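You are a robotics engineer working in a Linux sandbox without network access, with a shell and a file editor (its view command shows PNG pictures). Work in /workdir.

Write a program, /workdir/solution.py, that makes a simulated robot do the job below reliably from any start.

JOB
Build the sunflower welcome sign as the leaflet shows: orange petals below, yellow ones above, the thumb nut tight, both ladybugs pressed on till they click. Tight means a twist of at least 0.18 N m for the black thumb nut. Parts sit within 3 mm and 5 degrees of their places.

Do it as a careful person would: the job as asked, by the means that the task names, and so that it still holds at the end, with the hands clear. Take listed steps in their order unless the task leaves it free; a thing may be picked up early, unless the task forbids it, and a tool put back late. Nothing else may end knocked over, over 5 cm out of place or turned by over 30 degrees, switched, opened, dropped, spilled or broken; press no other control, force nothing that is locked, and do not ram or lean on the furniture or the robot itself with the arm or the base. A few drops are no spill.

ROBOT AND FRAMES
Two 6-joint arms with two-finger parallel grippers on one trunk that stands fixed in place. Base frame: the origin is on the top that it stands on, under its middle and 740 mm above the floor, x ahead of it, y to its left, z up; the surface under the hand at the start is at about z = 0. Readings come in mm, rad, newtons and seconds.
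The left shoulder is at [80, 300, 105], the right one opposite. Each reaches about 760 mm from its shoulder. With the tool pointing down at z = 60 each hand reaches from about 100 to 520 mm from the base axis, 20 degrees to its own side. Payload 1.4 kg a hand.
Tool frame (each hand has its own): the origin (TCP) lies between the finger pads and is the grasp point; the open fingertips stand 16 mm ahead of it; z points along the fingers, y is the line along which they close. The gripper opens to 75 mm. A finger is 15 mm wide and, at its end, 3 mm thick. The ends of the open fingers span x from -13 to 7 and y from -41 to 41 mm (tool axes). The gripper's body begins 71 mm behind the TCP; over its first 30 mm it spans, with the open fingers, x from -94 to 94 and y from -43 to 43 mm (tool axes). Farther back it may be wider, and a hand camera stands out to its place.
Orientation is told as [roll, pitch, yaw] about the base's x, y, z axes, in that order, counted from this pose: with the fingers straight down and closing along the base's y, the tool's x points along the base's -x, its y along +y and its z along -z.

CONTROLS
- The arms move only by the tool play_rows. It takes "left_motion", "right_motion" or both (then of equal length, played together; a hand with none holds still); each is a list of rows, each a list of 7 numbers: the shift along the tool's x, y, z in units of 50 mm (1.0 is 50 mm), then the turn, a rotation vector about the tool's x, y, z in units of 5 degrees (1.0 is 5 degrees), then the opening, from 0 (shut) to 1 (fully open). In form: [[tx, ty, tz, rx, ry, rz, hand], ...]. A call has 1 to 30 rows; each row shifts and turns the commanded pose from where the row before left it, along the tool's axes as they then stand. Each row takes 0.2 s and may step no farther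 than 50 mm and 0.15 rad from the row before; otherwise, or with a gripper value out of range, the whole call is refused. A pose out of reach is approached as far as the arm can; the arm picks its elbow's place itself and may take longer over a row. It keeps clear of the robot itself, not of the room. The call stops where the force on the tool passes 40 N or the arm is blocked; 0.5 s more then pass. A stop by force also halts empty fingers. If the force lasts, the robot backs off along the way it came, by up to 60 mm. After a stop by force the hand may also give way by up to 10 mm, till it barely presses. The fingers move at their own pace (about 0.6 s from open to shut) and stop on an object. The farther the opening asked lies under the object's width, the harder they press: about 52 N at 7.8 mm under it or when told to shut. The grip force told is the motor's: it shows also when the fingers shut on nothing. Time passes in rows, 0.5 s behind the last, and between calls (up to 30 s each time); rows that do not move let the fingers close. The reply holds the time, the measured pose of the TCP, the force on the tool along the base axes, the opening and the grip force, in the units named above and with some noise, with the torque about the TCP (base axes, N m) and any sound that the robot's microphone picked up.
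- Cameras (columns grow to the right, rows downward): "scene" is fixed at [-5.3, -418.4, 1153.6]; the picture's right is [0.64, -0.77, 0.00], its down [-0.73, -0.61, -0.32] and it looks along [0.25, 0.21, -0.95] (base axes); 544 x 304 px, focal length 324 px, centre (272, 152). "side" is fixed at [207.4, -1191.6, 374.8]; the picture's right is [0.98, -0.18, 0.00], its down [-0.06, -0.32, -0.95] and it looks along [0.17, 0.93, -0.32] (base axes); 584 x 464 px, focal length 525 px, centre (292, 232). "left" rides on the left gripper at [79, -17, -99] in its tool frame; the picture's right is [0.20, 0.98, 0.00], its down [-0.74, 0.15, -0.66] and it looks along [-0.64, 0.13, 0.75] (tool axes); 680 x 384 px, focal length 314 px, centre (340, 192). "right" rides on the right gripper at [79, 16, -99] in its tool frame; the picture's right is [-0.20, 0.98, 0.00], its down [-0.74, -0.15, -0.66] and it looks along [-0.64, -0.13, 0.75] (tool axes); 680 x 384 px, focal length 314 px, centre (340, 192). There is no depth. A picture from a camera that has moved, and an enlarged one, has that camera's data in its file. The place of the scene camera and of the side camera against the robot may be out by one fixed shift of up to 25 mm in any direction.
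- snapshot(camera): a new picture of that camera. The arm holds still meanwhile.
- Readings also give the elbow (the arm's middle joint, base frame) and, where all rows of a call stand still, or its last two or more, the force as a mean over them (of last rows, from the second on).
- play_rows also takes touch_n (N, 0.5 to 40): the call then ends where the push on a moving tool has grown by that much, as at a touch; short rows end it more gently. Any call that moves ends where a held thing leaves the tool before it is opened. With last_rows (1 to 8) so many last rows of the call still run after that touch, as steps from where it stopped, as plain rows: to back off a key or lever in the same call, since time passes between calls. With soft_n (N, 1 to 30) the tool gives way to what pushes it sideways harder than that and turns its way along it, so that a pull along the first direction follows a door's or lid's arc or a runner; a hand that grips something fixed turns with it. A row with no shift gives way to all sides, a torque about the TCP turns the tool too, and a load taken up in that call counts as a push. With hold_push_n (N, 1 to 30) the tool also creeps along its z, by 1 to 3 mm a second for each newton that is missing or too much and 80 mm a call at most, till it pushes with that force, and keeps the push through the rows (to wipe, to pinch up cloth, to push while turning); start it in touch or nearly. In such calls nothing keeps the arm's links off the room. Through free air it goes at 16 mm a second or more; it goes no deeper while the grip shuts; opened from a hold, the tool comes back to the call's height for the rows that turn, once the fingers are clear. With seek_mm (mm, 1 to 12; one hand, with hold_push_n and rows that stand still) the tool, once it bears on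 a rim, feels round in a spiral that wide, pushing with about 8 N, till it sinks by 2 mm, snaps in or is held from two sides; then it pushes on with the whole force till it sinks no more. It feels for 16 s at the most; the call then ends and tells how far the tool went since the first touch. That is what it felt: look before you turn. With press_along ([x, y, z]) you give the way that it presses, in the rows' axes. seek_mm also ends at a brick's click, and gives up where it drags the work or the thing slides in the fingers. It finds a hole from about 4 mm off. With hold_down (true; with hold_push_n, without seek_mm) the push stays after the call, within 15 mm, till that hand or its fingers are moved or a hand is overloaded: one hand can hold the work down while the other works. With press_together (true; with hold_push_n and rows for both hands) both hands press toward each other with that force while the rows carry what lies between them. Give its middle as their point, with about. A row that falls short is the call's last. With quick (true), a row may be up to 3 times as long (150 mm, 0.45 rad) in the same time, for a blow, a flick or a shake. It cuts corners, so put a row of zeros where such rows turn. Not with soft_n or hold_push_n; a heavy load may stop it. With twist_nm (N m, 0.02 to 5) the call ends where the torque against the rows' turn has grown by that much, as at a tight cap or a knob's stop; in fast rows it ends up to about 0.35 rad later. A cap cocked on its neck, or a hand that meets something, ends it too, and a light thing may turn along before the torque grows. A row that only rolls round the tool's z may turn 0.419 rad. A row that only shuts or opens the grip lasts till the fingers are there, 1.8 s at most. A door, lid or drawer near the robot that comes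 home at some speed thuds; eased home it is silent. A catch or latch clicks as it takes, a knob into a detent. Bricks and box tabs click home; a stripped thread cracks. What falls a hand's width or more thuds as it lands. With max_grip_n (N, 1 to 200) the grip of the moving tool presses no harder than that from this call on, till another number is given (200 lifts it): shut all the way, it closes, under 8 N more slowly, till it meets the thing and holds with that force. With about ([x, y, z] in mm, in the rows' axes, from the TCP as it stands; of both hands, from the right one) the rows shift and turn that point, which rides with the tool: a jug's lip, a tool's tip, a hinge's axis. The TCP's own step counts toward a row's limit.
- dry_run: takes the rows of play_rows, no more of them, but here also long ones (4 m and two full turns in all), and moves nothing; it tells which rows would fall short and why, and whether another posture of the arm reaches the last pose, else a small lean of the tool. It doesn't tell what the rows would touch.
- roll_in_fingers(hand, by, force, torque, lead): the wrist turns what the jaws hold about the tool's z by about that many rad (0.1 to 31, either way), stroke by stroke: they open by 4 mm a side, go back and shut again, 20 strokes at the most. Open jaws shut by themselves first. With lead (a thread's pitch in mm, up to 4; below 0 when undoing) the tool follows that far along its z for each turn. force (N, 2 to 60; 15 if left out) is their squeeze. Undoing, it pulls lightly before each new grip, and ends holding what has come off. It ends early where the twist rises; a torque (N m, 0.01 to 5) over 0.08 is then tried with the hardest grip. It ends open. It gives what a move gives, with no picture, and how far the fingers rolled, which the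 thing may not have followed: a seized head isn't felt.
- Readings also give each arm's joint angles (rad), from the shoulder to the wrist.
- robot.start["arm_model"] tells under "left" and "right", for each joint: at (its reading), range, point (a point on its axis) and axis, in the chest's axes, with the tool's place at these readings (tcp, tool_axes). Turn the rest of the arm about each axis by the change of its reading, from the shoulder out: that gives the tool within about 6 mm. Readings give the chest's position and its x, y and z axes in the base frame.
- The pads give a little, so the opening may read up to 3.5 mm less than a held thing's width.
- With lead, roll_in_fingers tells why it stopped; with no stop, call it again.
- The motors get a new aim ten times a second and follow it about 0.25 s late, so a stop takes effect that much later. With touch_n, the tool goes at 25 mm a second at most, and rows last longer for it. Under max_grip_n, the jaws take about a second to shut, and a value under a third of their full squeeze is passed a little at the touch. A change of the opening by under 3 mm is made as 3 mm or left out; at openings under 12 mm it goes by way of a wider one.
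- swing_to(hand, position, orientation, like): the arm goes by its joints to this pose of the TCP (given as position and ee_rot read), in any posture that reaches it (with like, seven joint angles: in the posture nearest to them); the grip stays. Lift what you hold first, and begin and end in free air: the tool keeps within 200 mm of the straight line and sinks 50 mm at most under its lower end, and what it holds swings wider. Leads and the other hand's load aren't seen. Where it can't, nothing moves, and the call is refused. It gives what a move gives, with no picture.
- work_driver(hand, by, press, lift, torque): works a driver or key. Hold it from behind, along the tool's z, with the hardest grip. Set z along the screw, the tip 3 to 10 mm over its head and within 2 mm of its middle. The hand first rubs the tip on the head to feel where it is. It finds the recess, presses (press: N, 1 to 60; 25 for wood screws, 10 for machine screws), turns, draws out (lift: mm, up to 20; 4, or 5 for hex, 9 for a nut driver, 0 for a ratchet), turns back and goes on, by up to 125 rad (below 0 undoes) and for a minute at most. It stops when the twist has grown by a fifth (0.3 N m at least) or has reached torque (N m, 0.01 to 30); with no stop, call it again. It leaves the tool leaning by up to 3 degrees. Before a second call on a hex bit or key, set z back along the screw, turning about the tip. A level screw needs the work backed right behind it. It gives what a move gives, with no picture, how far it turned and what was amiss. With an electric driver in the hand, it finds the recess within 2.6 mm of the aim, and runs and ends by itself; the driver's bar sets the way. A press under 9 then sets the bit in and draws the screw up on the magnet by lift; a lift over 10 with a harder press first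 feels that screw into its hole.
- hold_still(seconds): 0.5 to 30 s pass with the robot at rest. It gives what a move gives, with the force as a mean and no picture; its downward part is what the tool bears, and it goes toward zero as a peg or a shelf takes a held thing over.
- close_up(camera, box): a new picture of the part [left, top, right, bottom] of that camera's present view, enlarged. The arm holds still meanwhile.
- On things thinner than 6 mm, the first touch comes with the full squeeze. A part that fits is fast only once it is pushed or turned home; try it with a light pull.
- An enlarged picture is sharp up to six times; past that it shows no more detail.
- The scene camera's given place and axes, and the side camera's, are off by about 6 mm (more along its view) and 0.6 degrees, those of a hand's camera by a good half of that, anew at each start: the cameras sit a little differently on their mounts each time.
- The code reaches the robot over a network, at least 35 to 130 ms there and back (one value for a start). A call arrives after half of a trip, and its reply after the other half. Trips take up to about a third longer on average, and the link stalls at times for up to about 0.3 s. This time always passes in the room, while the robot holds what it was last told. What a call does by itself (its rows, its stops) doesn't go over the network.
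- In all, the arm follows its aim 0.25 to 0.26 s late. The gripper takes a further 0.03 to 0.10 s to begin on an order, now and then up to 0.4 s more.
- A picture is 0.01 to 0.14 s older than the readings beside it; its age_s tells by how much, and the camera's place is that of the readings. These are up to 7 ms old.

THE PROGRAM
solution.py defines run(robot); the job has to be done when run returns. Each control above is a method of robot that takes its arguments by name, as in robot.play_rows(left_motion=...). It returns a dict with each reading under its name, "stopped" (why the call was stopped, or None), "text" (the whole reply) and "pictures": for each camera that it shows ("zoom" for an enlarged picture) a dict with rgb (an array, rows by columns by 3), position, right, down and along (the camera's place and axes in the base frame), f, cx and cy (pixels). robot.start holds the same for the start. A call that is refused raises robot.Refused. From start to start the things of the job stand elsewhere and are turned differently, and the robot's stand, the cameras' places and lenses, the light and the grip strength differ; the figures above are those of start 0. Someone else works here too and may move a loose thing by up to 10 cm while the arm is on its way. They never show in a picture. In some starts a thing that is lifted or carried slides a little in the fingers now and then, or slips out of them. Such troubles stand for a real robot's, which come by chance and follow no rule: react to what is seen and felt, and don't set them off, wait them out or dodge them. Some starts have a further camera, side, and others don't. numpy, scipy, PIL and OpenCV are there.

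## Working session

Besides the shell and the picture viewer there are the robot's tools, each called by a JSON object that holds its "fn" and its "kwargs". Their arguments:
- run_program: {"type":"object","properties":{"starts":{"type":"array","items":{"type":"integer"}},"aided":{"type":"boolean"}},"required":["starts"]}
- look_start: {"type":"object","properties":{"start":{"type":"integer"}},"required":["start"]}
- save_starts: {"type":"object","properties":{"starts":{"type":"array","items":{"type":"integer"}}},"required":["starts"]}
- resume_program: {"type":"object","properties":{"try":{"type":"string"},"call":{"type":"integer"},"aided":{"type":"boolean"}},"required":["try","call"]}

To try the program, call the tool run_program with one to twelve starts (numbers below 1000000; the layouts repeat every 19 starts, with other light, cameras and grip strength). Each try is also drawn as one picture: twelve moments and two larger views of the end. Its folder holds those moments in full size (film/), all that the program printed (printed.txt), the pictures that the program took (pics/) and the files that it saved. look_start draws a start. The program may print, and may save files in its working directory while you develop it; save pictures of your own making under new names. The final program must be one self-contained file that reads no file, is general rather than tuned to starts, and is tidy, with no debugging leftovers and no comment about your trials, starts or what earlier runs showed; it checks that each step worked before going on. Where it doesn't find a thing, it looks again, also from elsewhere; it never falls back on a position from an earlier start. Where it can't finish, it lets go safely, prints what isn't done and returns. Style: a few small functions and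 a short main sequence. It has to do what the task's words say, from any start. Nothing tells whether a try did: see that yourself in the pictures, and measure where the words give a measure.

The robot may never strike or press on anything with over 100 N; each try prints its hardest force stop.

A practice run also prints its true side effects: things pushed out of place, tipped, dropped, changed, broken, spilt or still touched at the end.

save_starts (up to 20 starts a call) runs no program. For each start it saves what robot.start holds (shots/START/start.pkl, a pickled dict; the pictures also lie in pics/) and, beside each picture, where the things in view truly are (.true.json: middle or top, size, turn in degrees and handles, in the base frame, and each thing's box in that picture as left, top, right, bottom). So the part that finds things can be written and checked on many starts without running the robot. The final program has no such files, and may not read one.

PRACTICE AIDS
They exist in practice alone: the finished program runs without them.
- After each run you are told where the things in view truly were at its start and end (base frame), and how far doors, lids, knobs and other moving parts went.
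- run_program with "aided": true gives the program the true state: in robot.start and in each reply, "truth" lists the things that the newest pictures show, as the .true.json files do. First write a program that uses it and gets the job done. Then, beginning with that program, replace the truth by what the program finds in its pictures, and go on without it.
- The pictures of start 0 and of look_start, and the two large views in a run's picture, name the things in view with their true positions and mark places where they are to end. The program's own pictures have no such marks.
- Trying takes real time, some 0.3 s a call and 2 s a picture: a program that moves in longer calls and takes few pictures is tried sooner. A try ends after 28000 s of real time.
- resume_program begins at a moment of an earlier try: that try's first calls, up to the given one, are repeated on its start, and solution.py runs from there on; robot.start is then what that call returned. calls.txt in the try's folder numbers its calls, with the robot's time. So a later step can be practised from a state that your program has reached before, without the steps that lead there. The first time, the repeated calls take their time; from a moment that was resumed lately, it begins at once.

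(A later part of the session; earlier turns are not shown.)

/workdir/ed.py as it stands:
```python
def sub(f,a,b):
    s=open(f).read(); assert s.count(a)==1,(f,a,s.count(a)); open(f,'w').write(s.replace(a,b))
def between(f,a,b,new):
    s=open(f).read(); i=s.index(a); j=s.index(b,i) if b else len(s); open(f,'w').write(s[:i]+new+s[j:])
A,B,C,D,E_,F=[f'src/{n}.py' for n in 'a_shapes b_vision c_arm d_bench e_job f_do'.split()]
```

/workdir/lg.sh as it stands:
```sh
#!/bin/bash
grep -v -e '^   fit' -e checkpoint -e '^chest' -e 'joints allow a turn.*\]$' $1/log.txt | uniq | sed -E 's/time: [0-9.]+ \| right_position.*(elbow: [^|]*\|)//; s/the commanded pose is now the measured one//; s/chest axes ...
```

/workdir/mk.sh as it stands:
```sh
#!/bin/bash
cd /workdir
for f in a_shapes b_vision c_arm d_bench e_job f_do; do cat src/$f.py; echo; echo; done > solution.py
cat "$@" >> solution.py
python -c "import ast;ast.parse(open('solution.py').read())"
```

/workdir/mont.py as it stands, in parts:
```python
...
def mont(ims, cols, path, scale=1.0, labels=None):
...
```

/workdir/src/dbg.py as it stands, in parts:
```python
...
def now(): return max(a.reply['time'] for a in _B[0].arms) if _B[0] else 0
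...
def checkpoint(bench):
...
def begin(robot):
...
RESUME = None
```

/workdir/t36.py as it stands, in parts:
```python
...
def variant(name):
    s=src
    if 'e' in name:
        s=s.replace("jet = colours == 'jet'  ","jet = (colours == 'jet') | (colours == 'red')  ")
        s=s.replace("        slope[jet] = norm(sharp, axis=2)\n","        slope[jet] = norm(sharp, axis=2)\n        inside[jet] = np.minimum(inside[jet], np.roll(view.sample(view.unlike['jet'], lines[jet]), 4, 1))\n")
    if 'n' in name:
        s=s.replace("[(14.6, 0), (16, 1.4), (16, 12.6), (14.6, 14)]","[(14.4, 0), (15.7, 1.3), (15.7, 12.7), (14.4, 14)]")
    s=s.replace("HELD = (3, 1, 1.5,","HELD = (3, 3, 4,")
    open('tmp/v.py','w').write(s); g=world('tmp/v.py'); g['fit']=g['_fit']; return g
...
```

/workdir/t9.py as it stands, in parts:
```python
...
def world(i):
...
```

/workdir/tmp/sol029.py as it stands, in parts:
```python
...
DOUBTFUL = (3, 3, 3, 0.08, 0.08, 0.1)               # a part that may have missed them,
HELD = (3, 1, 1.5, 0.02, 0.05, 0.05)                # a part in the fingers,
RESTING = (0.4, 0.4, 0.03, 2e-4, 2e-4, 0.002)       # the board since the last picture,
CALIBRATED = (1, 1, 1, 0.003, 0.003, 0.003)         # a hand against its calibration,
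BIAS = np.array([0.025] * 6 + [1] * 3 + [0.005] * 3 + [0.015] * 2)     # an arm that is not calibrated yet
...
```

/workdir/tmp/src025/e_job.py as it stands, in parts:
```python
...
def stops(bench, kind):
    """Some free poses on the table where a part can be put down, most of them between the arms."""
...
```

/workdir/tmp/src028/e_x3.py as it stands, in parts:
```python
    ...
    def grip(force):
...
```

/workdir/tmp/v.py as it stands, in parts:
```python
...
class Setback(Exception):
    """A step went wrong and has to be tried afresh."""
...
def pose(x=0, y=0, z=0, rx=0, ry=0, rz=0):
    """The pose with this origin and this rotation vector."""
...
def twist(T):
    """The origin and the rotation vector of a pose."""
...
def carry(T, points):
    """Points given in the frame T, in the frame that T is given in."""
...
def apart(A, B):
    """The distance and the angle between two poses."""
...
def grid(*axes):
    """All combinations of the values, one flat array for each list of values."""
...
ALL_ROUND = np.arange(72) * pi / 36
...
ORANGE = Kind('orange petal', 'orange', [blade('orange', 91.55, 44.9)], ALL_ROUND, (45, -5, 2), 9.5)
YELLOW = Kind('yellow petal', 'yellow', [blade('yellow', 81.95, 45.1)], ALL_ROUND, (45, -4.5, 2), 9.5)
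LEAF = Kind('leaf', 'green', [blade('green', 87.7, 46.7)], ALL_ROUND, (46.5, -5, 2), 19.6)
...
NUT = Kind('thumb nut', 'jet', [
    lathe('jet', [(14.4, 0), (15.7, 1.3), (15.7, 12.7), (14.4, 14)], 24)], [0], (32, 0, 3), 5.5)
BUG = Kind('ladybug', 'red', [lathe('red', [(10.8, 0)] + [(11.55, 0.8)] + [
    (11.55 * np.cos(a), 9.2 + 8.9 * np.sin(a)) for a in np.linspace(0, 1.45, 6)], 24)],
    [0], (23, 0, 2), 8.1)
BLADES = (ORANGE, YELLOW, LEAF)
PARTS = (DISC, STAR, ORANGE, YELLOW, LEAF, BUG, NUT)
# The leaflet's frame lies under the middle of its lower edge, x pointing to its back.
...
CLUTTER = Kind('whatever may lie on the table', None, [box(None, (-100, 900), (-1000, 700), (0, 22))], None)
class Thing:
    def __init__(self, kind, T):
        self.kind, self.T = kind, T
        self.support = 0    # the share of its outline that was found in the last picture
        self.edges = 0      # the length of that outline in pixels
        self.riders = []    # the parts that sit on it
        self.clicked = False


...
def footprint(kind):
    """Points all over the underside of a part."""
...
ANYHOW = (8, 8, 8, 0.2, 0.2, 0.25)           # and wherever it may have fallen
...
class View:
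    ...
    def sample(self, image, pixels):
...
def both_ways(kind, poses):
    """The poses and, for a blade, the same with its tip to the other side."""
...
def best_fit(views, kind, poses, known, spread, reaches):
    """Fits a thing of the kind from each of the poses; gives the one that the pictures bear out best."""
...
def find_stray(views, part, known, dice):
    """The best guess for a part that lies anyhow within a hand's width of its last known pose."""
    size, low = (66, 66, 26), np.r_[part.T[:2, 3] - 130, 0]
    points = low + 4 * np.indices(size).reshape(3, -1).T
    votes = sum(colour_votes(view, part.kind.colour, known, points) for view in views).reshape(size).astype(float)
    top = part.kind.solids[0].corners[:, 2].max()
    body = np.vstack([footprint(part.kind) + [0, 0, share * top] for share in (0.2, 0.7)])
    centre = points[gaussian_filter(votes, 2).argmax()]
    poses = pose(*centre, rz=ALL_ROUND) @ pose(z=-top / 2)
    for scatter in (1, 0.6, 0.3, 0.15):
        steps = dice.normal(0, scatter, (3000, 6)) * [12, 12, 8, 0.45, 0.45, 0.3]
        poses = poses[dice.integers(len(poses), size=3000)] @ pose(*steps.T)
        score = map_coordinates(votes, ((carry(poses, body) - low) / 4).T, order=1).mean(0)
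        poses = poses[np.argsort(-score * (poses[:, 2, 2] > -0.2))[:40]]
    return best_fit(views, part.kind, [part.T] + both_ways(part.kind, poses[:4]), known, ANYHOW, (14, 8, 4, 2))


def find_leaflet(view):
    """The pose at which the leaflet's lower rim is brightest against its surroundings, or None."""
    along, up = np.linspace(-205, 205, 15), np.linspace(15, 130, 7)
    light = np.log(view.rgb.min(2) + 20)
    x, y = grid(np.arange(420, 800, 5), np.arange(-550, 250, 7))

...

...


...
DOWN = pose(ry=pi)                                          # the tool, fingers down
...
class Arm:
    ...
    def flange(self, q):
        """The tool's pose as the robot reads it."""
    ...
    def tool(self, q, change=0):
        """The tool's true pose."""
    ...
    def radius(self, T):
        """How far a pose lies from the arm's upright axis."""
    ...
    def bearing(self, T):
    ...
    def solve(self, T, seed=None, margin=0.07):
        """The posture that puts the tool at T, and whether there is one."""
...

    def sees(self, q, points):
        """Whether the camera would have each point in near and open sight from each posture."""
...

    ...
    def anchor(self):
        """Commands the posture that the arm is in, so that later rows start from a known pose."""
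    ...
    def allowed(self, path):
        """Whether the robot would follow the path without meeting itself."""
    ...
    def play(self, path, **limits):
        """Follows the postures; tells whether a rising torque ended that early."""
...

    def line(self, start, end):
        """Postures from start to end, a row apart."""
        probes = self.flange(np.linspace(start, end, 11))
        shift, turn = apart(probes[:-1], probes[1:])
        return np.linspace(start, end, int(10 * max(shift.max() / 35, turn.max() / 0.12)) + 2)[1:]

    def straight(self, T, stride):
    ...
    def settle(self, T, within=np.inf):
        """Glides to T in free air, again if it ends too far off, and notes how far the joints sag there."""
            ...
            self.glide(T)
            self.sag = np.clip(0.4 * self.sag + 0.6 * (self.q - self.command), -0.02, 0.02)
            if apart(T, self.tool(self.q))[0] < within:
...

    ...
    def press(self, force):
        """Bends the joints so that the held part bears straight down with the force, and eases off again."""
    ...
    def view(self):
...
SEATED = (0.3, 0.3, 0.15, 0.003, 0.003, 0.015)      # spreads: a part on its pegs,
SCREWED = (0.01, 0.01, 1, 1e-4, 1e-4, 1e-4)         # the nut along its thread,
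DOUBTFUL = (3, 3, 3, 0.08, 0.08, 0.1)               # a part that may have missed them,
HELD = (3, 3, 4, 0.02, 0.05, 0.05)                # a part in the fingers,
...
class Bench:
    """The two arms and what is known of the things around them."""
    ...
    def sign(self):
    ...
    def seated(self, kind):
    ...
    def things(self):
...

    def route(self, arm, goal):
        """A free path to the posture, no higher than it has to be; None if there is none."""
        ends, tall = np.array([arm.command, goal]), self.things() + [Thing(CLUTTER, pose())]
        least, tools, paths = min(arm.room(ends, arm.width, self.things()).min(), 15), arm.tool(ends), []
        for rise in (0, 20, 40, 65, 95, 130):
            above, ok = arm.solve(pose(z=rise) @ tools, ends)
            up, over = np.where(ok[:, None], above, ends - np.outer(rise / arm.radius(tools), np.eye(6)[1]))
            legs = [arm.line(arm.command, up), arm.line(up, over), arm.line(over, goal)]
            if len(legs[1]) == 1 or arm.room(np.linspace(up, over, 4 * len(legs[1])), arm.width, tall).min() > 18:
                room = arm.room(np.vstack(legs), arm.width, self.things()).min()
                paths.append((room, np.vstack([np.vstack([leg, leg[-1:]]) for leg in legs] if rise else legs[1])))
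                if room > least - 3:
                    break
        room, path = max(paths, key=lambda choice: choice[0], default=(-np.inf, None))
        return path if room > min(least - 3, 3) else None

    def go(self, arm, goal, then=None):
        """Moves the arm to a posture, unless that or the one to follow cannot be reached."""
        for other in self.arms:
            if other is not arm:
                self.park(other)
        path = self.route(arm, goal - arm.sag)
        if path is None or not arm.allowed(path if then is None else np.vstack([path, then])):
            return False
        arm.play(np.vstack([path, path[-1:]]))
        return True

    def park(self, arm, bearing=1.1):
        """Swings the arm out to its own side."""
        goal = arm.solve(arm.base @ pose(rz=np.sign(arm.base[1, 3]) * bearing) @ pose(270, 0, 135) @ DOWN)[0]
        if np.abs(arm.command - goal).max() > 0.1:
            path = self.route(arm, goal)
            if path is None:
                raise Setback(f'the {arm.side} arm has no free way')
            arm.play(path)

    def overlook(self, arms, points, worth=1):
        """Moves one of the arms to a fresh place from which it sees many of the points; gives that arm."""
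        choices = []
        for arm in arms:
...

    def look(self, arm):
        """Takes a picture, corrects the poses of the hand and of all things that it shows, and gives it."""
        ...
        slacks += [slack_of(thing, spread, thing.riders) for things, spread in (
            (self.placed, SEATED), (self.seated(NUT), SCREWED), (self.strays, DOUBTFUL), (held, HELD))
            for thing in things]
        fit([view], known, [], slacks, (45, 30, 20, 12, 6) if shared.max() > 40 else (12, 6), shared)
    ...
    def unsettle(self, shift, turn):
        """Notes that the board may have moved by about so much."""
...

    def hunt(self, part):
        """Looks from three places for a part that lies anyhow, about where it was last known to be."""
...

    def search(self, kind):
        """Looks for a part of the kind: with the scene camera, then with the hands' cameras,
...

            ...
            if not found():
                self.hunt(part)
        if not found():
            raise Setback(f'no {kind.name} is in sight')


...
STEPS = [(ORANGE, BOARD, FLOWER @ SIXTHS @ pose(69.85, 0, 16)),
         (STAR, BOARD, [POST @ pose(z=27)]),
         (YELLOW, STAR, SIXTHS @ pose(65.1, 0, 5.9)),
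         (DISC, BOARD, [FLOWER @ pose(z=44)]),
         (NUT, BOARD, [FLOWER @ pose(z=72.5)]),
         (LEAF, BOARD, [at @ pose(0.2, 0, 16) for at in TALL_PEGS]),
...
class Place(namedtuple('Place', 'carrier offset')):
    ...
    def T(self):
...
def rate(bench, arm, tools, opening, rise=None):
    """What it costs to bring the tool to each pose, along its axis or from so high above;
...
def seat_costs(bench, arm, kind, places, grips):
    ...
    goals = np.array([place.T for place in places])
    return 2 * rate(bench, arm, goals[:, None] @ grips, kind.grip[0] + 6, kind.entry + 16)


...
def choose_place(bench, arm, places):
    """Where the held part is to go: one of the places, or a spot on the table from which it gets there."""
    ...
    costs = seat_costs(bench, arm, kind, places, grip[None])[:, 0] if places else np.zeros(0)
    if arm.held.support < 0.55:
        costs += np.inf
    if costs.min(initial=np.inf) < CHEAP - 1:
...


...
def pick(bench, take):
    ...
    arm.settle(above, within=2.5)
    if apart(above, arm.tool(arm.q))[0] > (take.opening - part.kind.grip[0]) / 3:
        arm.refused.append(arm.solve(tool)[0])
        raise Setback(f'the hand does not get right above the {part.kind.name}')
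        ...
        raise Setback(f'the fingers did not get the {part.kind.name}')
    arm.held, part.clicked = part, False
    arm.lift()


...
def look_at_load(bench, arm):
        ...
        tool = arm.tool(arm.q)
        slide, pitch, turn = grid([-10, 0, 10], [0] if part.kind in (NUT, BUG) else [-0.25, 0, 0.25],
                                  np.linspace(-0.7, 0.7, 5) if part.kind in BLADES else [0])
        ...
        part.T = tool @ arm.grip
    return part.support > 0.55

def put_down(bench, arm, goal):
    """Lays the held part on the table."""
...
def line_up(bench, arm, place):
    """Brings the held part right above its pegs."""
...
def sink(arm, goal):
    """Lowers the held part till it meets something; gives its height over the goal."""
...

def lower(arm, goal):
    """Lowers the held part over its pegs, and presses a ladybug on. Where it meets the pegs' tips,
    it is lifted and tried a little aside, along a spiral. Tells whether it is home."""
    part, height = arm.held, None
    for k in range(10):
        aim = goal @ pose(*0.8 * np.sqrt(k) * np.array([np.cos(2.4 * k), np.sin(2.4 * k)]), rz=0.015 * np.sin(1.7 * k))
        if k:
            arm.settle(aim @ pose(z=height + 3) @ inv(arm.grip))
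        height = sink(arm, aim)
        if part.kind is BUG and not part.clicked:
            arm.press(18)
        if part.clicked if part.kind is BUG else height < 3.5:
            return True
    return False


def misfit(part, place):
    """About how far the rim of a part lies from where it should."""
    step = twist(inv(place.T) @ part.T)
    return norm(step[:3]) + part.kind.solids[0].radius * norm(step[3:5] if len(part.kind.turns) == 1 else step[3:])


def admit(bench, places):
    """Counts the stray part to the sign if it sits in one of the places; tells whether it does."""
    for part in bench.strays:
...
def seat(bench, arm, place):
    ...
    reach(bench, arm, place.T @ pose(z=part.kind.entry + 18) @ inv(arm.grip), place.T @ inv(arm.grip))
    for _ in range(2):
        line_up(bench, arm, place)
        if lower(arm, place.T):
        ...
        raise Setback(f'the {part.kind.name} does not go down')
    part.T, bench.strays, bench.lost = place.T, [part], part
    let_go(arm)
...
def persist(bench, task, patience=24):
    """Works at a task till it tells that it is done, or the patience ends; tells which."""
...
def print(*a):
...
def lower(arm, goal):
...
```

View /workdir/tmp/m.png

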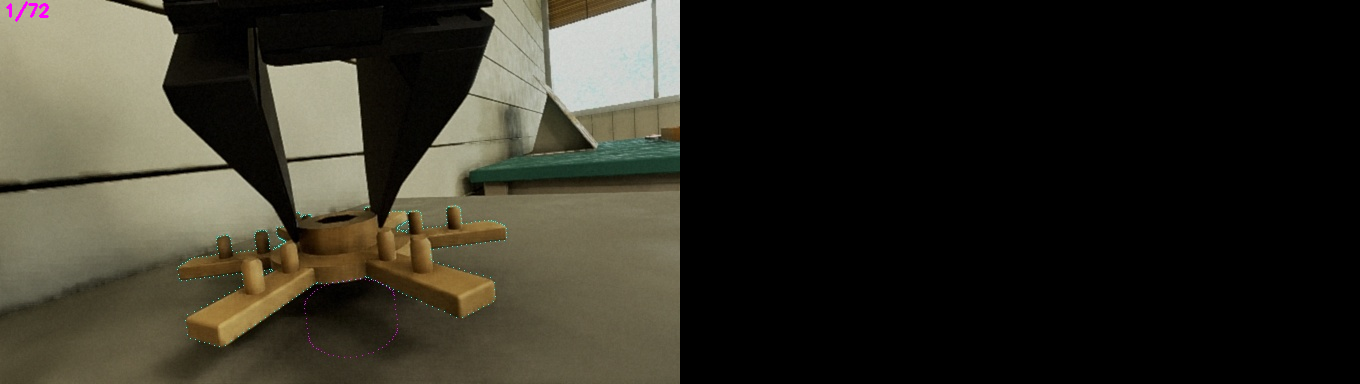

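```bash
cd /workdir; bash lg.sh runs/029_start18 170 | sed -n '1,60p' | grep -v -e sink | head -50; python - <<'E'
import cv2; from mont import mont
mont([cv2.imread(f'runs/029_start18/f023_{k}.jpg') for k in range(3)],3,'tmp/m.png',0.9)
E
echo; bash lg.sh runs/029_start13 190 | tail -48 | cut -c1-150
```

```text
start 18
 BEARINGS [1, 1, 6, 6, 2, 2, 1] [ 341. -306. -0. 0. 180.] [array([ 2., -10.]), array([ -0., -16.])] 57.5
leaf right cost 4.1 [ 195. -736. 0. 0. -26.] r 456 grip [-4. 0. 3. 11. 0.] open 57.5 t 57.5
 width 46.0 grip [-3. 0. 5. 12. 0.]
 ferry [223. -28. 0. 0. 139.] grip [-4. 0. 4. 12. -0.] 0.92 t 96.6
leaf right cost 1.0 [223. -28. 0. 0. 139.] r 317 grip [ -4. -0. 3. 9. 180.] open 57.5 t 127.4
 width 46.0 grip [ -4. 0. 4. 9. 180.]
 seat [ 229. -235. 16. 0. 162.] grip [ -6. -0. 3. 10. -179.] 0.93 t 159.0
 STOP 163.9 stopped in row 13 (right hand): the held thing left the tool; tool [ 235. -231. 62. 10. -17.] q [0.19 0.01 2.06 1.22 1.48 0.44] F [-0.1, 0.2, 4.6] e
Trying again: stopped in row 13 (right hand): the held thing left the tool; 
 HUNT23 leaf [ 229. -229. 59. 1. 161.] -> [ 218. -224. 26. 22. 131.] 0.46 446 181.6
leaf right cost 2.7 [ 332. -771. 0. 0. 45.] r 544 grip [-5. -0. 4. 25. 8.] open 57.5 t 181.6
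 width 46.1 grip [-5. -0. 6. 25. 8.]
 ferry [ 207. -122. 0. 0. 120.] grip [-4. -0. 5. 25. 6.] 0.93 t 231.5
leaf right cost 0.9 [ 207. -122. 0. 0. 120.] r 230 grip [ -4. -0. 3. 9. 180.] open 57.5 t 262.6
 width 46.0 grip [ -5. 0. 4. 9. 180.]
 seat [ 229. -237. 16. 0. 162.] grip [ -6. 0. 2. 9. -179.] 0.84 t 295.8
 lined [ 3. -0. 24. 0.1 -0.7 -0.2] 0.71 [ 2. 10. 0. 7. -4. 4.]
 down False [-0.3 0.6 17.4 0. -0.4 0.2] [-1.9, 1.4, 2.6]
 lined [-0.5 1.1 23.5 0.1 0.1 -0.1] 0.82 [-1. 9. -1. -3. 2. 0.]
 down False [-1.6 0.4 11.3 -0.1 -0.1 0.4] [0.3, 0.8, 4.2]
Trying again: the leaf does not go down
 seat [ 229. -378. 16. 0. -162.] grip [ -6. -0. 2. 5. -180.] 0.8 t 511.9
 lined [-0.6 -0.5 23.6 -0.1 0.3 -0.1] 0.98 [ 1. 7. 2. -4. -1. 3.]
 down True [-0.6 0.1 1.2 0.2 0. 0.5] [0.7, 0.3, 1.5]
 sits 4.0 [-1.2 0. -0.6 -1.8 -2.5 1.3] 0.99 398
 SEARCH leaf 543.4
 HUNT56 leaf [ 421. -310. 100. 0. 179.] -> [ 344. -172. 115. 42. 12.] 0.47 26 665.5
 HUNT60 leaf [ 261. -308. 100. 0. 179.] -> [ 231. -238. 16. 0. 161.] 0.88 868 689.1
 sits 1.1 [ 0.6 -0.3 0. 0.4 0.3 -0.3] 0.88 0
ladybug right cost 2.4 [ 540. -487. 0. 0. 0.] r 514 grip [-0. -1. 3. 16. 90.] open 34 t 689.1
 UNSETTLED [-1.7 0.62 -3.54]
Trying again: the hand does not get right above the ladybug
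ladybug right cost 3.7 [ 539. -486. 0. 0. -0.] r 514 grip [ 1. -1. 4. 23. -30.] open 34 t 721.4
 width 21.1 grip [ 1. -0. 5. 23. -30.]
 seat [ 230. -378. 28. 0. -91.] grip [ 0. -0. 5. 24. -30.] 0.91 t 765.0
 lined [ 0.7 -0.1 12.5 -0.4 0.2 0.1] 0.68 [ 7. 4. 5. -0. 0. 8.]
 light 2.6 [ 2.2 -2.1 5.3 -0.2 -0.1 0.3] [-0.3, 0.5, 0.7] False
 f8 [ 0.6 -1. 0.7 0.2 0.3 0.2] [0.6, -0.2, 1.8] False

 BEARINGS [1, 1, 6, 6, 2, 2, 0] [ 269. -235. 0. 0. -112.] [array([ 8., -15.]), array([16., 2.])] 558.2
leaf right cost 1.2 [ 248. -648. 0. 0. 143.] r 395 grip [ -5. 0. 2. 0. 180.] open 57.5 t 558.2
 width 46.0 grip [ -6. -0. 4. 0. -180.]
 seat [ 292. -363. 16. 0. -94.] grip [ -6. 0. 3. 1. 180.] 0.91 t 588.6
 lined [ 0.1 -0.4 23.1 0.4 -0.1 0. ] 0.89 [-0. -2. 6. 0. -1. -0.]
 sink [ 0.5 -0.3 11. -0. -0.1 -0. ] [0.8, 0.0, 4.0] 611.7
 sink [ 0.7 0.1 10.8 0.4 -0.2 0. ] [-0.2, -0.5, 3.8] 619.6
 sink [ 0.9 0.1 11. 0.2 -0.3 -0. ] [0.3, 1.0, 4.8] 627.5
 sink [ 0.5 0.3 10.9 0.2 -0.2 0. ] [0.1, 0.7, 4.0] 635.5
 sink [ 0.6 0.7 0.1 0.3 -0. 0.2] [-0.4, 0.4, 0.5] 647.1
 down True [-1. 0.4 0.1 0.3 -0. 0.6] [-0.4, 0.4, 0.5]
 sits 2.2 [-0.1 0.7 0.5 -0.9 -1.3 0.3] 0.97 394
leaf right cost 6.7 [ 456. -751. 0. 0. 39.] r 600 grip [ 1. -2. 6. 45. -38.] open 74 t 652.4
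Trying again: the leaf is not where it was
leaf right cost 4.2 [ 443. -692. 0. 0. 41.] r 548 grip [-7. -1. 7. 25. 25.] open 74 t 665.9
 width 47.2 grip [-7. -1. 7. 25. 25.]
 ferry [ 411. -492. 0. 0. 47.] grip [-3. 0. 8. 25. 14.] 0.95 t 698.6
leaf right cost 9.4 [ 411. -492. 0. 0. 47.] r 400 grip [ -4. -0. 3. 16. 180.] open 57.5 t 722.5
 width 46.0 grip [ -5. 0. 3. 16. 180.]
 seat [ 163. -309. 16. 0. -130.] grip [ -3. -0. 5. 20. 180.] 0.7 t 756.8
 DRY right hand would fall short: row 12 (row 12: the arm would meet the robot's body; short by 4.0 mm and 0.0 rad; no clear posture reaches the last 
Trying again: the robot is in its own way
 ferry [ 122. -90. 0. 0. -161.] grip [ -3. -0. 5. 18. 180.] 0.7 t 756.8
leaf right cost 9.9 [ 122. -90. 0. 0. -161.] r 219 grip [ -4. -0. 3. 9. 180.] open 57.5 t 793.0
 width 46.0 grip [ -6. 0. 3. 8. -180.]
 seat [ 164. -311. 16. 0. -130.] grip [ -6. -0. 3. 9. 180.] 0.98 t 820.5
 lined [-0.1 0.9 24.4 -0.1 -0.2 0.4] 0.99 [ -0. 12. -15. 17. 4. -14.]
 sink [ 0.6 0.5 11.7 -0.3 -1.1 0.9] [0.7, -0.5, 1.9] 854.5
 sink [ 0.7 1. 11.1 -0.1 -1.1 0.8] [1.7, 2.6, 9.0] 865.6
 sink [ 0.7 2. 11.9 -0.4 -1.3 1. ] [0.8, 0.9, 0.2] 873.6
 sink [ 0.7 0.8 12.7 -0.7 -1.3 0.9] [-0.8, 0.4, 0.2] 881.0
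 sink [ 0.5 2. 11.1 -0.4 -1.3 0.6] [1.2, 1.1, 7.8] 892.1
 sink [ 0.2 1.7 12. -0.5 -1.3 0.7] [-0.3, 0.4, 1.1] 900.0
 sink [ 0.8 -0.3 13.6 -0.9 -1.6 0.7] [-0.1, 0.0, -0.4] 907.5
 sink [ 1.2 1.5 15.3 -0.6 -1.9 1.5] [-1.1, -0.9, 0.3] 915.0
 sink [ 0.2 2.6 19.7 -0.6 -1.8 0.8] [0.3, 1.1, 3.3] 922.5
 sink [ 0.3 2.2 21. -0.6 -1.7 1.1] [0.1, -0.3, -0.3] 930.0
 down False [-1.9 3.1 21. -0.5 -1.7 1.4] [0.1, -0.3, -0.3]
Trying again: the leaf does not get right above its place
 ferry [ 472. -265. 0. 0. -80.] grip [ -6. 0. 3. 10. 179.] 0.93 t 949.4
leaf right cost 12.9 [ 472. -265. 0. 0. -80.] r 413 grip [ -5. 0. 2. 0. 180.] open 57.5 t 975.4
 UNSETTLED [-0.07 11.24 -5.14]
Trying again: the hand does not get right above the leaf
leaf right cost 20.6 [ 471. -255. -0. 0. -78.] r 413 grip [ -4. -0. 3. 9. 180.] open 57.5 t 1001.3
 UNSETTLED [-0.43 10.53 -5.9 ]
Trying again: the hand does not get right above the leaf
TIME UP
107.236708623 252
```

View /workdir/tmp/m.png

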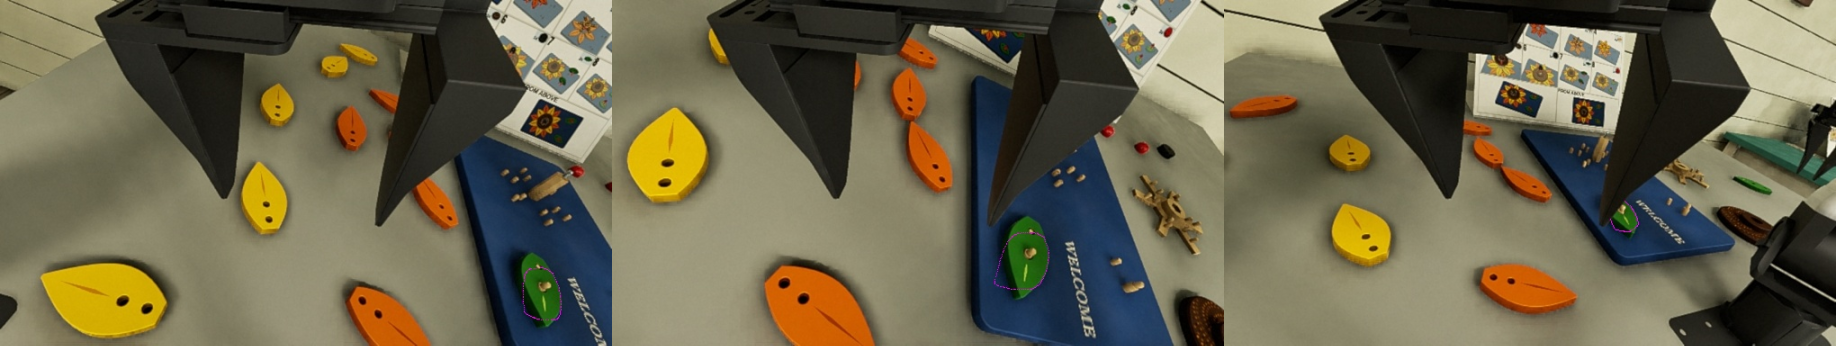

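```bash
cd /workdir; rm -f f[0-9][0-9][0-9].jpg; cp -r src tmp/src029; cat > p1.py <<'E'
from ed import *
sub(A,"BLADES = (ORANGE, YELLOW, LEAF)\n","BLADES, SMALL = (ORANGE, YELLOW, LEAF), (NUT, BUG)\n")
sub(A,"""        self.clicked = False
""","""        self.goal = T       # where it was last to be put
        self.tries = 0      # how often that was tried in the present grip
        self.clicked = False
""")
between(B,"    jet = colours == 'jet' ","    peak = ","""    dark = (colours == 'jet') | (colours == 'red')      # only a sharp step tells these from their shadows
    if dark.any():
        light = np.log(view.sample(view.rgb, lines[dark]) + 30)
        sharp, soft = (gaussian_filter1d(light, width, axis=1, order=1) for width in (1.5, 4))
        slope[dark] = norm(sharp, axis=2)
        change[dark] = 3.5 * (slope[dark] - norm(soft, axis=2)) * ((change[dark] > 0.08) | (sharp.sum(2) > 0))
        inside[dark] = np.minimum(inside[dark], np.roll(view.sample(view.unlike['jet'], lines[dark]), 4, 1))
""")
between(B,"    centre = points[gaussian_filter(votes, 2).argmax()]","def find_leaflet","""    centre, guesses = points[gaussian_filter(votes, 2).argmax()], []
    for lean in (0, 0.15, 0.45, 0.45):
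        poses = pose(*centre, rz=ALL_ROUND) @ pose(z=-top / 2)
        for scatter in (1, 0.6, 0.3, 0.15):
            steps = dice.normal(0, scatter, (2000, 6)) * [12, 12, 8, lean, lean, 0.3]
            poses = poses[dice.integers(len(poses), size=2000)] @ pose(*steps.T)
            score = map_coordinates(votes, ((carry(poses, body) - low) / 4).T, order=1).mean(0)
            poses = poses[np.argsort(-score * (poses[:, 2, 2] > -0.2))[:40]]
        guesses.append(poses[0])
    guesses = [part.T, part.goal] + both_ways(part.kind, guesses)
    return best_fit(views, part.kind, guesses, known, ANYHOW, (14, 8, 4, 2))


""")
sub(C,"self.sag = np.clip(0.4 * self.sag + 0.6 * (self.q - self.command), -0.02, 0.02)","self.sag = np.clip(0.4 * self.sag + 0.6 * (self.q - self.command), -0.025, 0.025)")
sub(C,'''    def line(self, start, end):
        """Postures from start to end, a row apart."""
        probes = self.flange(np.linspace(start, end, 11))
        shift, turn = apart(probes[:-1], probes[1:])
        return np.linspace(start, end, int(10 * max(shift.max() / 35, turn.max() / 0.12)) + 2)[1:]
''','''    def line(self, stops, fineness=1):
        """Postures from stop to stop, so many to a row, with a pause at each stop."""
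        path = []
        for start, end in zip(stops, stops[1:]):
            probes = self.flange(np.linspace(start, end, 11))
            shift, turn = apart(probes[:-1], probes[1:])
            rows = int(10 * fineness * max(shift.max() / 35, turn.max() / 0.12)) + 1
            path += [*np.linspace(start, end, rows + 1)[1:], end] if shift.any() else []
        return np.array(path or stops[-1:])
''')
sub(C,'''    def sees(self, q, points):''','''    def parked(self, bearing):
        """The posture in which the arm is drawn in and swung out to its own side by the bearing."""
        return self.solve(self.base @ pose(rz=np.sign(self.base[1, 3]) * bearing) @ pose(270, 0, 135) @ DOWN)[0]

    def sees(self, q, points):''')
between(D,"    def route(self","    def overlook(self",'''    def route(self, arm, goal):
        """A free path to the posture, no higher than it has to be, and with the arm drawn in only
        where it has to be; None if there is none."""
        ends, tall = np.array([arm.command, goal]), self.things() + [Thing(CLUTTER, pose())]
        least, tools, paths = min(arm.room(ends, arm.width, self.things()).min(), 15), arm.tool(ends), []
        for folds, rise in zip(*grid((0, 2), (0, 20, 40, 65, 95, 130))):
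            above, ok = arm.solve(pose(z=rise) @ tools, ends)
            above = np.where(ok[:, None], above, ends - np.outer(rise / arm.radius(tools), np.eye(6)[1]))
            folded = np.where([0, 1, 1, 1, 0, 0], arm.parked(0), above)
            across = [above[0], *folded[:folds], above[1]] if rise else [ends[0], *folded[:folds], goal]
            if len(arm.line(across)) <= 2 or arm.room(arm.line(across, 4), arm.width, tall).min() > 18:
                path = arm.line([ends[0], *across, goal])
                paths.append((arm.room(path, arm.width, self.things()).min(), path))
                if paths[-1][0] > least - 3:
                    break
        room, path = max(paths, key=lambda choice: choice[0], default=(-np.inf, None))
        return path if room > min(least - 3, 3) else None

    def go(self, arm, goal, then=None):
        """Moves the arm to a posture, unless that or the one to follow cannot be reached."""
        for other in self.arms:
            if other is not arm:
                self.park(other)
        arm.anchor()
        path = self.route(arm, goal - arm.sag)
        if path is None or not arm.allowed(path if then is None else np.vstack([path, then])):
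            return False
        arm.play(path)
        return True

    def park(self, arm, bearing=1.1):
        """Swings the arm out to its own side."""
        if np.abs(arm.command - arm.parked(bearing)).max() > 0.1:
            path = self.route(arm, arm.parked(bearing))
            if path is None:
                raise Setback(f'the {arm.side} arm has no free way')
            arm.play(path)

''')
sub(D,"HELD = (3, 1, 1.5, 0.02, 0.05, 0.05)                # a part in the fingers,\n","HELD = (3, 1, 1.5, 0.02, 0.05, 0.05)                # a part in the fingers,\nPINCHED = (3, 3, 0.2, 0.01, 0.01, 0)                # a small one there, whose distance hardly shows,\n")
sub(D,"""            (self.placed, SEATED), (self.seated(NUT), SCREWED), (self.strays, DOUBTFUL), (held, HELD))
            for thing in things]""","""            (self.placed, SEATED), (self.seated(NUT), SCREWED), (self.strays, DOUBTFUL),
            (held, PINCHED if held and arm.held.kind in SMALL else HELD)) for thing in things]""")
between(D,"    def hunt(self","    def search(self",'''    def hunt(self, part, rounds=2):
        """Looks from several places for a part that lies anyhow, about where it was last known to be."""
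        self.strays, views, guess = [], [], part
        for spread in (60, 35)[:rounds]:
            marks = np.column_stack(grid([-spread, 0, spread], [-spread, 0, spread], [20])) + np.r_[guess.T[:2, 3], 0]
            views += [self.look(self.overlook(self.arms, marks)) for _ in range(3)]
            guess = find_stray(views, part, self.things(), self.dice)
            if guess.support > 0.55 and guess.edges > 60:
                part.T, part.support = guess.T, guess.support
                self.strays = [part]
                return
            if guess.support < 0.25:
                return

''')
sub(D,"                self.hunt(part)\n","                self.hunt(part, rounds=1 + (self.setbacks > 0))\n")
sub(E_,"    return 2 * rate(bench, arm, goals[:, None] @ grips","    return (4 if kind in SMALL else 2) * rate(bench, arm, goals[:, None] @ grips")
sub(E_,"    if arm.held.support < 0.55:\n","    if arm.held.support < 0.55 or arm.held.tries >= 2:\n")
sub(F,"""    if apart(above, arm.tool(arm.q))[0] > (take.opening - part.kind.grip[0]) / 3:
""","""    if (np.abs(twist(inv(above) @ arm.tool(arm.q))[:3]) > (9, (take.opening - part.kind.grip[0]) / 3, 9)).any():
""")
sub(F,"    arm.held, part.clicked = part, False\n","    arm.held, part.tries, part.clicked = part, 0, False\n")
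between(F,"        slide, pitch, turn = grid(","    return part.support > 0.55","""        slide, pitch, turn = grid([-10, 0, 10], [0] if part.kind in SMALL else [-0.25, 0, 0.25],
                                  np.linspace(-0.7, 0.7, 5) if part.kind in BLADES else [0])
        trials = [part.T, *(tool @ pose(ry=pitch) @ grip @ pose(x=slide, rz=turn))]
        guess = best_fit([view], part.kind, trials, bench.things(), 2 * np.array(HELD), (16, 8, 4, 2))
        if guess.support > max(0.55, part.support + 0.12 * (part.kind in SMALL)):
            part.support, arm.grip = guess.support, inv(tool) @ guess.T
        elif part.support <= 0.55:
            arm.grip = grip
        part.T = tool @ arm.grip
""")
between(F,"def lower(arm, goal):","def misfit(",'''def lower(arm, goal):
    """Lowers the held part over its pegs. Where it meets their tips, it is lifted and tried
    a little aside, along a spiral. Tells whether it is down."""
    entry = height = arm.held.kind.entry
    for k in range(12):
        aim = goal @ pose(rz=2.4 * k) @ pose(0.8 * np.sqrt(k), rz=0.015 * np.sin(1.7 * k) - 2.4 * k)
        if k:
            arm.settle(aim @ pose(z=min(height, entry + 2) + 3) @ inv(arm.grip))
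        height = sink(arm, aim)
        if height < min(3.5, entry / 2.2):
            return True
    return False


def press_on(arm):
    """Presses the held ladybug on till it clicks."""
    for force in (20, 30):
        if not arm.held.clicked:
            arm.press(force)
    if not arm.held.clicked:
        raise Setback('the ladybug does not click')


''')
between(F,"    for _ in range(2):\n        line_up","    part.T, bench.strays, bench.lost = place.T","""    part.goal, part.tries = place.T, part.tries + 1
    line_up(bench, arm, place)
    if not lower(arm, place.T):
        bench.unsettle(2, 0.01)
        raise Setback(f'the {part.kind.name} does not go down')
    if part.kind is BUG:
        press_on(arm)
""")
open('src/g_run.py','w').write('''def clear_hands(bench):
    """Lays down whatever is still held, and parks both arms."""
    for arm in bench.arms:
        if arm.held:
            put_down(bench, arm, choose_place(bench, arm, []).T)
    for arm in bench.arms:
        bench.park(arm)
    return True


def tasks():
    """The name and the work of each task, in the leaflet's order."""
    for step in STEPS:
        kind, _, offsets = step
        for count in range(1, len(offsets) + 1):
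            yield f'{kind.name} {count}', partial(add_part, step=step, count=count)
        if kind is NUT:
            yield 'screwing the nut down', partial(turn_nut, span=3.6, squeeze=15, torque=0.12)
            yield 'tightening the nut', partial(turn_nut, span=0.45, squeeze=200, torque=0.25)


def run(robot):
    bench, left = Bench(robot), dict(tasks())
    for name, task in tasks():
        if not persist(bench, task):
            break
        del left[name]
    if not persist(bench, clear_hands, patience=4):
        left['clearing the hands'] = None
    print('Not done: ' + ', '.join(left) if left else 'The sign is built.')
''')
E
python p1.py; ls runs/*/hunt*.pkl | wc -l; ls -t runs/*/hunt*.pkl | head -30; ls t2[0-9].py t3[0-4].py | xargs grep -l hunt
```

```text
14
runs/029_start8/hunt94.pkl
runs/029_start8/hunt90.pkl
runs/029_start8/hunt86.pkl
runs/029_start8/hunt70.pkl
runs/029_start18/hunt60.pkl
runs/029_start18/hunt56.pkl
runs/029_start4/hunt43.pkl
runs/029_start2/hunt43.pkl
runs/029_start10/hunt30.pkl
runs/029_start18/hunt23.pkl
runs/028_start9/hunt88.pkl
runs/028_start9/hunt36.pkl
runs/027_start0/hunt33.pkl
runs/027_start0/hunt24.pkl
```

```bash
cd /workdir; cat > src/e_full.py <<'E'
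_Bench = Bench
def run_full(robot):
    bench = begin(robot)
    todo = list(tasks())
    if RESUME:
        done = len(bench.placed) + 2 * any(p.kind is LEAF for p in bench.placed)
        todo = todo[done:]
    try:
        while todo and persist(bench, todo[0][1]):
            print('DONE', todo.pop(0)[0], now())
        print('CLEAR', persist(bench, clear_hands, patience=4))
    except TimeUp: print('TIME UP')
    checkpoint(bench)
    import resource
    builtins.print('left:', len(todo), [n for n, _ in todo[:1]], 'robot s', now(), 'cpu', round(time.process_time()), 'MB', resource.getrusage(0).ru_maxrss // 1024)
run = run_full
E
sed -i 's/for f in a_shapes b_vision c_arm d_bench e_job f_do;/for f in a_shapes b_vision c_arm d_bench e_job f_do g_run;/' mk.sh; ./mk.sh src/dbg.py src/e_full.py
cat > t38.py <<'E'
from ds import *
import time
g=world('solution.py'); g['fit']=g['_fit']
for f in sorted(glob.glob('runs/02[789]*/hunt*.pkl')):
    try: vs,part,known=g['unpickle'](f)
    except Exception as e: print(f,e); continue
    part.goal=part.T; views=[]
    for rgb,T,fo,mid,bl in vs:
        v=g['View'](dict(rgb=rgb,f=fo,cx=mid[0]+.5,cy=mid[1]+.5),T,g['table_colour'](rgb)); v.blockers=bl; views.append(v)
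    t=time.time(); out=[]
    for seed in range(2):
        g['draw']=lambda *a:None
        r=[c.cell_contents for c in g['find_stray'].__closure__ if getattr(c.cell_contents,'__name__','')=='find_stray'][0](views,part,known,np.random.default_rng(seed)); out.append((g['xyt'](r.T),round(r.support,2),int(r.edges)))
    print(f[5:],part.kind.name,g['xyt'](part.T),*[x for o in out for x in o],round((time.time()-t)/2,1))
E
OMP_NUM_THREADS=1 python t38.py; grep -h HUNT runs/02[789]*/log.txt
```

```text
027_start0/hunt24.pkl star plate [ 251. -263.   16.    0.  -28.] [ 251. -264.   16.    0.  -28.] 0.85 1488 [ 251. -264.   16.    0.  -28.] 0.85 1487 5.0
027_start0/hunt33.pkl star plate [ 252. -265.   16.    0.   32.] [ 252. -265.   16.    0.  151.] 0.83 1873 [ 252. -265.   16.    0.  -29.] 0.83 1873 4.7
028_start9/hunt36.pkl orange petal [ 265. -136.   16.    6.  153.] [ 266. -136.   16.    0.  153.] 0.93 698 [ 266. -136.   16.    0.  153.] 0.93 698 4.2
028_start9/hunt88.pkl yellow petal [356. 352.  22.   0. -52.] [353. 353.   0.   1. -53.] 0.77 657 [353. 353.   0.   1. -53.] 0.77 657 1.5
029_start10/hunt30.pkl leaf [ 463. -703.    0.    0. -131.] [ 474. -705.    4.   15. -127.] 0.13 443 [ 474. -705.    4.   15. -127.] 0.13 443 1.7
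029_start18/hunt23.pkl leaf [ 229. -229.   59.    1.  161.] [ 228. -237.   16.    1.  162.] 0.85 466 [ 228. -236.   16.    0.  162.] 0.84 451 3.9
029_start18/hunt56.pkl leaf [ 421. -310.  100.    0.  179.] [ 344. -184.  114.   35.   16.] 0.29 78 [ 419. -311.   98.    2. -179.] 0.06 403 2.8
029_start18/hunt60.pkl leaf [ 261. -308.  100.    0.  179.] [ 231. -238.   16.    0.  161.] 0.88 868 [ 231. -238.   16.    0.  161.] 0.88 868 3.3
029_start2/hunt43.pkl leaf [ 652. -560.    0.    0.  176.] [ 654. -568.    5.    9.  178.] 0.15 331 [ 654. -568.    5.    9.  178.] 0.15 331 2.8
029_start4/hunt43.pkl leaf [ 380. -797.    0.    0.   -6.] [ 383. -805.   -2.   26.    3.] 0.19 392 [ 383. -805.   -2.   26.    3.] 0.19 392 1.5
029_start8/hunt70.pkl thumb nut [ 300. -269.   73.    1.   32.] [ 314. -275.   27.   25.  112.] 0.44 284 [ 314. -275.   28.   24.  110.] 0.44 284 2.9
029_start8/hunt86.pkl thumb nut [-39. 454.   0.   0.   0.] [ 56. 357.  18.  45.  20.] 0.29 256 [  57.  356.   19.   40. -143.] 0.27 278 0.9
029_start8/hunt90.pkl thumb nut [ 397. -968.   -0.    0.   -0.] [  354. -1015.    -6.    11.   -20.] 0.34 243 [ 393. -968.    0.    7.   -0.] 0.32 314 1.2
029_start8/hunt94.pkl thumb nut [ 300. -246.  100.    0.  -89.] [ 313. -278.   31.   86.   30.] 0.7 174 [ 313. -278.   31.   84. -102.] 0.7 176 3.1
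  HUNT24 star plate [ 251. -263.   16.    0.  -28.] -> [ 251. -264.   17.    0.   32.] 0.85 1490 152.0
  HUNT33 star plate [ 252. -265.   16.    0.   32.] -> [ 252. -265.   16.    0.  151.] 0.82 1874 240.8
  HUNT36 orange petal [ 265. -136.   16.    6.  153.] -> [ 266. -136.   16.    0.  153.] 0.93 698 300.3
  HUNT88 yellow petal [356. 352.  22.   0. -52.] -> [353. 353.   0.   1. -53.] 0.76 667 1034.9
  HUNT30 leaf [ 463. -703.    0.    0. -131.] -> [ 474. -705.    4.   15. -127.] 0.13 443 322.2
  HUNT23 leaf [ 229. -229.   59.    1.  161.] -> [ 218. -224.   26.   22.  131.] 0.46 446 181.6
  HUNT56 leaf [ 421. -310.  100.    0.  179.] -> [ 344. -172.  115.   42.   12.] 0.47 26 665.5
  HUNT60 leaf [ 261. -308.  100.    0.  179.] -> [ 231. -238.   16.    0.  161.] 0.88 868 689.1
  HUNT43 leaf [ 652. -560.    0.    0.  176.] -> [ 655. -569.    4.    9.  178.] 0.15 329 637.0
  HUNT43 leaf [ 380. -797.    0.    0.   -6.] -> [ 383. -805.   -2.   26.    3.] 0.19 391 673.1
  HUNT70 thumb nut [ 300. -269.   73.    1.   32.] -> [ 314. -275.   31.   86. -114.] 0.75 269 891.7
  HUNT86 thumb nut [-39. 454.   0.   0.   0.] -> [ 60. 353.  19.  46.  15.] 0.15 244 1022.1
  HUNT90 thumb nut [ 397. -968.   -0.    0.   -0.] -> [ 393. -968.    0.    7.   -0.] 0.32 314 1033.0
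  HUNT94 thumb nut [ 300. -246.  100.    0.  -89.] -> [ 326. -281.   32.   94.   74.] 0.71 175 1050.6
```

```bash
cd /workdir; cat > p2.py <<'E'
from ed import *
sub(B,"""    for lean in (0, 0.15, 0.45, 0.45):
        poses = pose(*centre, rz=ALL_ROUND) @ pose(z=-top / 2)
""","""    for toppled, lean in ((0, 0), (0, 0.15), (0, 0.45), (pi / 2, 0.1)):
        poses = pose(*centre, rz=ALL_ROUND) @ pose(rx=toppled)
""")
sub(B,"footprint(part.kind) + [0, 0, share * top] for share in (0.2, 0.7)]","footprint(part.kind) + [0, 0, share * top] for share in (-0.3, 0.2)]")
sub(B,"guesses.append(poses[0])","guesses.append(poses[0] @ pose(z=-top / 2))")
E
python p2.py; ./mk.sh src/dbg.py src/e_full.py; OMP_NUM_THREADS=1 python t38.py | cut -c1-190; cat t9.py | head -40
```

```text
027_start0/hunt24.pkl star plate [ 251. -263.   16.    0.  -28.] [ 251. -264.   16.    0.  -28.] 0.85 1487 [ 251. -264.   17.    0.  152.] 0.85 1488 5.1
027_start0/hunt33.pkl star plate [ 252. -265.   16.    0.   32.] [ 252. -265.   16.    0.  -29.] 0.83 1873 [ 252. -265.   16.    0.  -89.] 0.83 1871 4.5
028_start9/hunt36.pkl orange petal [ 265. -136.   16.    6.  153.] [ 266. -136.   16.    0.  153.] 0.93 698 [ 266. -136.   16.    0.  153.] 0.93 698 4.1
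028_start9/hunt88.pkl yellow petal [356. 352.  22.   0. -52.] [353. 353.   0.   1. -53.] 0.77 657 [353. 353.   0.   1. -53.] 0.77 657 1.6
029_start10/hunt30.pkl leaf [ 463. -703.    0.    0. -131.] [ 474. -705.    4.   15. -127.] 0.13 443 [ 474. -705.    4.   15. -127.] 0.13 443 1.7
029_start18/hunt23.pkl leaf [ 229. -229.   59.    1.  161.] [ 228. -237.   16.    1.  162.] 0.85 466 [ 228. -236.   16.    1.  162.] 0.84 454 4.1
029_start18/hunt56.pkl leaf [ 421. -310.  100.    0.  179.] [ 329. -160.  110.   61.  166.] 0.78 63 [ 316. -184.  116.    9.   37.] 0.09 115 3.3
029_start18/hunt60.pkl leaf [ 261. -308.  100.    0.  179.] [ 231. -238.   16.    0.  161.] 0.88 868 [ 231. -238.   16.    0.  161.] 0.88 868 3.5
029_start2/hunt43.pkl leaf [ 652. -560.    0.    0.  176.] [ 654. -568.    5.    9.  178.] 0.15 331 [ 654. -568.    5.    9.  178.] 0.15 331 3.4
029_start4/hunt43.pkl leaf [ 380. -797.    0.    0.   -6.] [ 383. -805.   -2.   26.    3.] 0.19 392 [ 383. -805.   -2.   26.    3.] 0.19 392 1.6
029_start8/hunt70.pkl thumb nut [ 300. -269.   73.    1.   32.] [ 316. -277.   27.   13. -132.] 0.4 299 [ 321. -275.   22.   29.  106.] 0.43 284 2.9
029_start8/hunt86.pkl thumb nut [-39. 454.   0.   0.   0.] [ 57. 354.  18.  38.  63.] 0.23 255 [  57.  353.   17.   37. -154.] 0.22 242 1.0
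029_start8/hunt90.pkl thumb nut [ 397. -968.   -0.    0.   -0.] [  354. -1015.    -6.    11.   -20.] 0.34 243 [ 393. -968.    0.    7.   -0.] 0.32 314 1.3
029_start8/hunt94.pkl thumb nut [ 300. -246.  100.    0.  -89.] [ 327. -276.   32.   90.  -72.] 0.57 174 [ 313. -278.   31.   84. -121.] 0.73 174 3.0
import sys,time
for f in ('a_shapes','b_vision','c_arm','d_bench','e_job'): exec(open(f'src/{f}.py').read())
import fake,json,pickle
np.set_printoptions(precision=1,suppress=True,linewidth=200)
K={'blue sign board':BOARD,'orange petal':ORANGE,'yellow petal':YELLOW,'star plate':STAR,'brown seed disc':DISC,'green wooden leaf':LEAF}
EX=pickle.load(open('tmp/extra.pkl','rb'))
def world(i):
    r=fake.Robot(i); b=Bench(r)
    for t in json.load(open(f'shots/{i}/pics/000_scene.true.json'))['things']:
        k=K[t['name']]; th=Thing(k,pose(*t['centre'][:2],rz=np.radians(t['yaw']-90*(k is STAR))))
        if k is BOARD: b.board=th
        else: b.loose.append(th)
    for n,T in EX[i]: b.loose.append(Thing(next(k for k in PARTS if k.name==n),T))
    p=r.start['pictures']['scene']; v=View(p,nominal_camera(p),table_colour(p['rgb'])); L=find_leaflet(v)
    if L is not None: b.fixed.append(Thing(LEAFLET,L))
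    b.extent=np.vstack([b.extent]+[t.T[:2,3] for t in b.things()])
    return b
if __name__=='__main__':
  for i in map(int,sys.argv[1:]):
    b=world(i); out=[]; t0=time.time()
    import os
    if os.environ.get('FAR'): FAR=1; far=[t for t in b.loose if min(a.radius(t.T) for a in b.arms)>490]
    else: far=b.loose[:]
    for kind,by,offs in STEPS:
        if by is STAR and not any(t.kind is STAR for t in b.placed): b.placed.append(Thing(STAR,b.board.T@POST@pose(z=27)))
        for n in range(25):
            pl=open_places(b,kind,by,offs)
            if not pl or not any(t.kind is kind for t in b.loose): break
            hide=[t for t in b.loose if t.kind is kind and t not in far]; b.loose=[t for t in b.loose if t not in hide]
            if not any(t.kind is kind for t in b.loose): break
            w=choose_take(b,kind,pl)
            if not w:
                out.append(f'!!{kind.name[:2]}'+str([(twist(t.T)[[0,1,5]]*[1,1,57.3]).round().astype(int).tolist() for t in b.loose if t.kind is kind])); 
                b.loose=[t for t in b.loose if t.kind is not kind]; break
            if not w.opening:
                T=w.part.T@w.grip@inv(TIP); out.append(f'~{w.arm.side[0].upper()}{w.cost:.0f}[r{w.arm.radius(w.part.T):.0f} tip{w.arm.radius(T):.0f} t{np.arccos(-w.grip[2,2]):.2f} J{w.arm.solve(w.part.T@w.grip)[0][[2,5]]}]'); w.part.T=pull(w.part.T@w.grip,0.8)@w.part.T; continue
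            rough=not any(np.allclose(w.grip,g) for g in grasps(kind))
            if os.environ.get('FAR'):
                b.loose.remove(w.part); out.append(f"{kind.name[:2]}{w.arm.side[0].upper()}{w.cost:.0f}"+(f'[r{w.arm.radius(w.part.T):.0f} t{np.arccos(-w.grip[2,2]):.2f} o{w.opening:.0f}]' if rough else '')); continue
            a=w.arm; a.held,a.grip,a.width=w.part,inv(w.grip),kind.grip[0]-1.5; w.part.support=1; b.loose.remove(w.part); r=a.radius(w.part.T)
```

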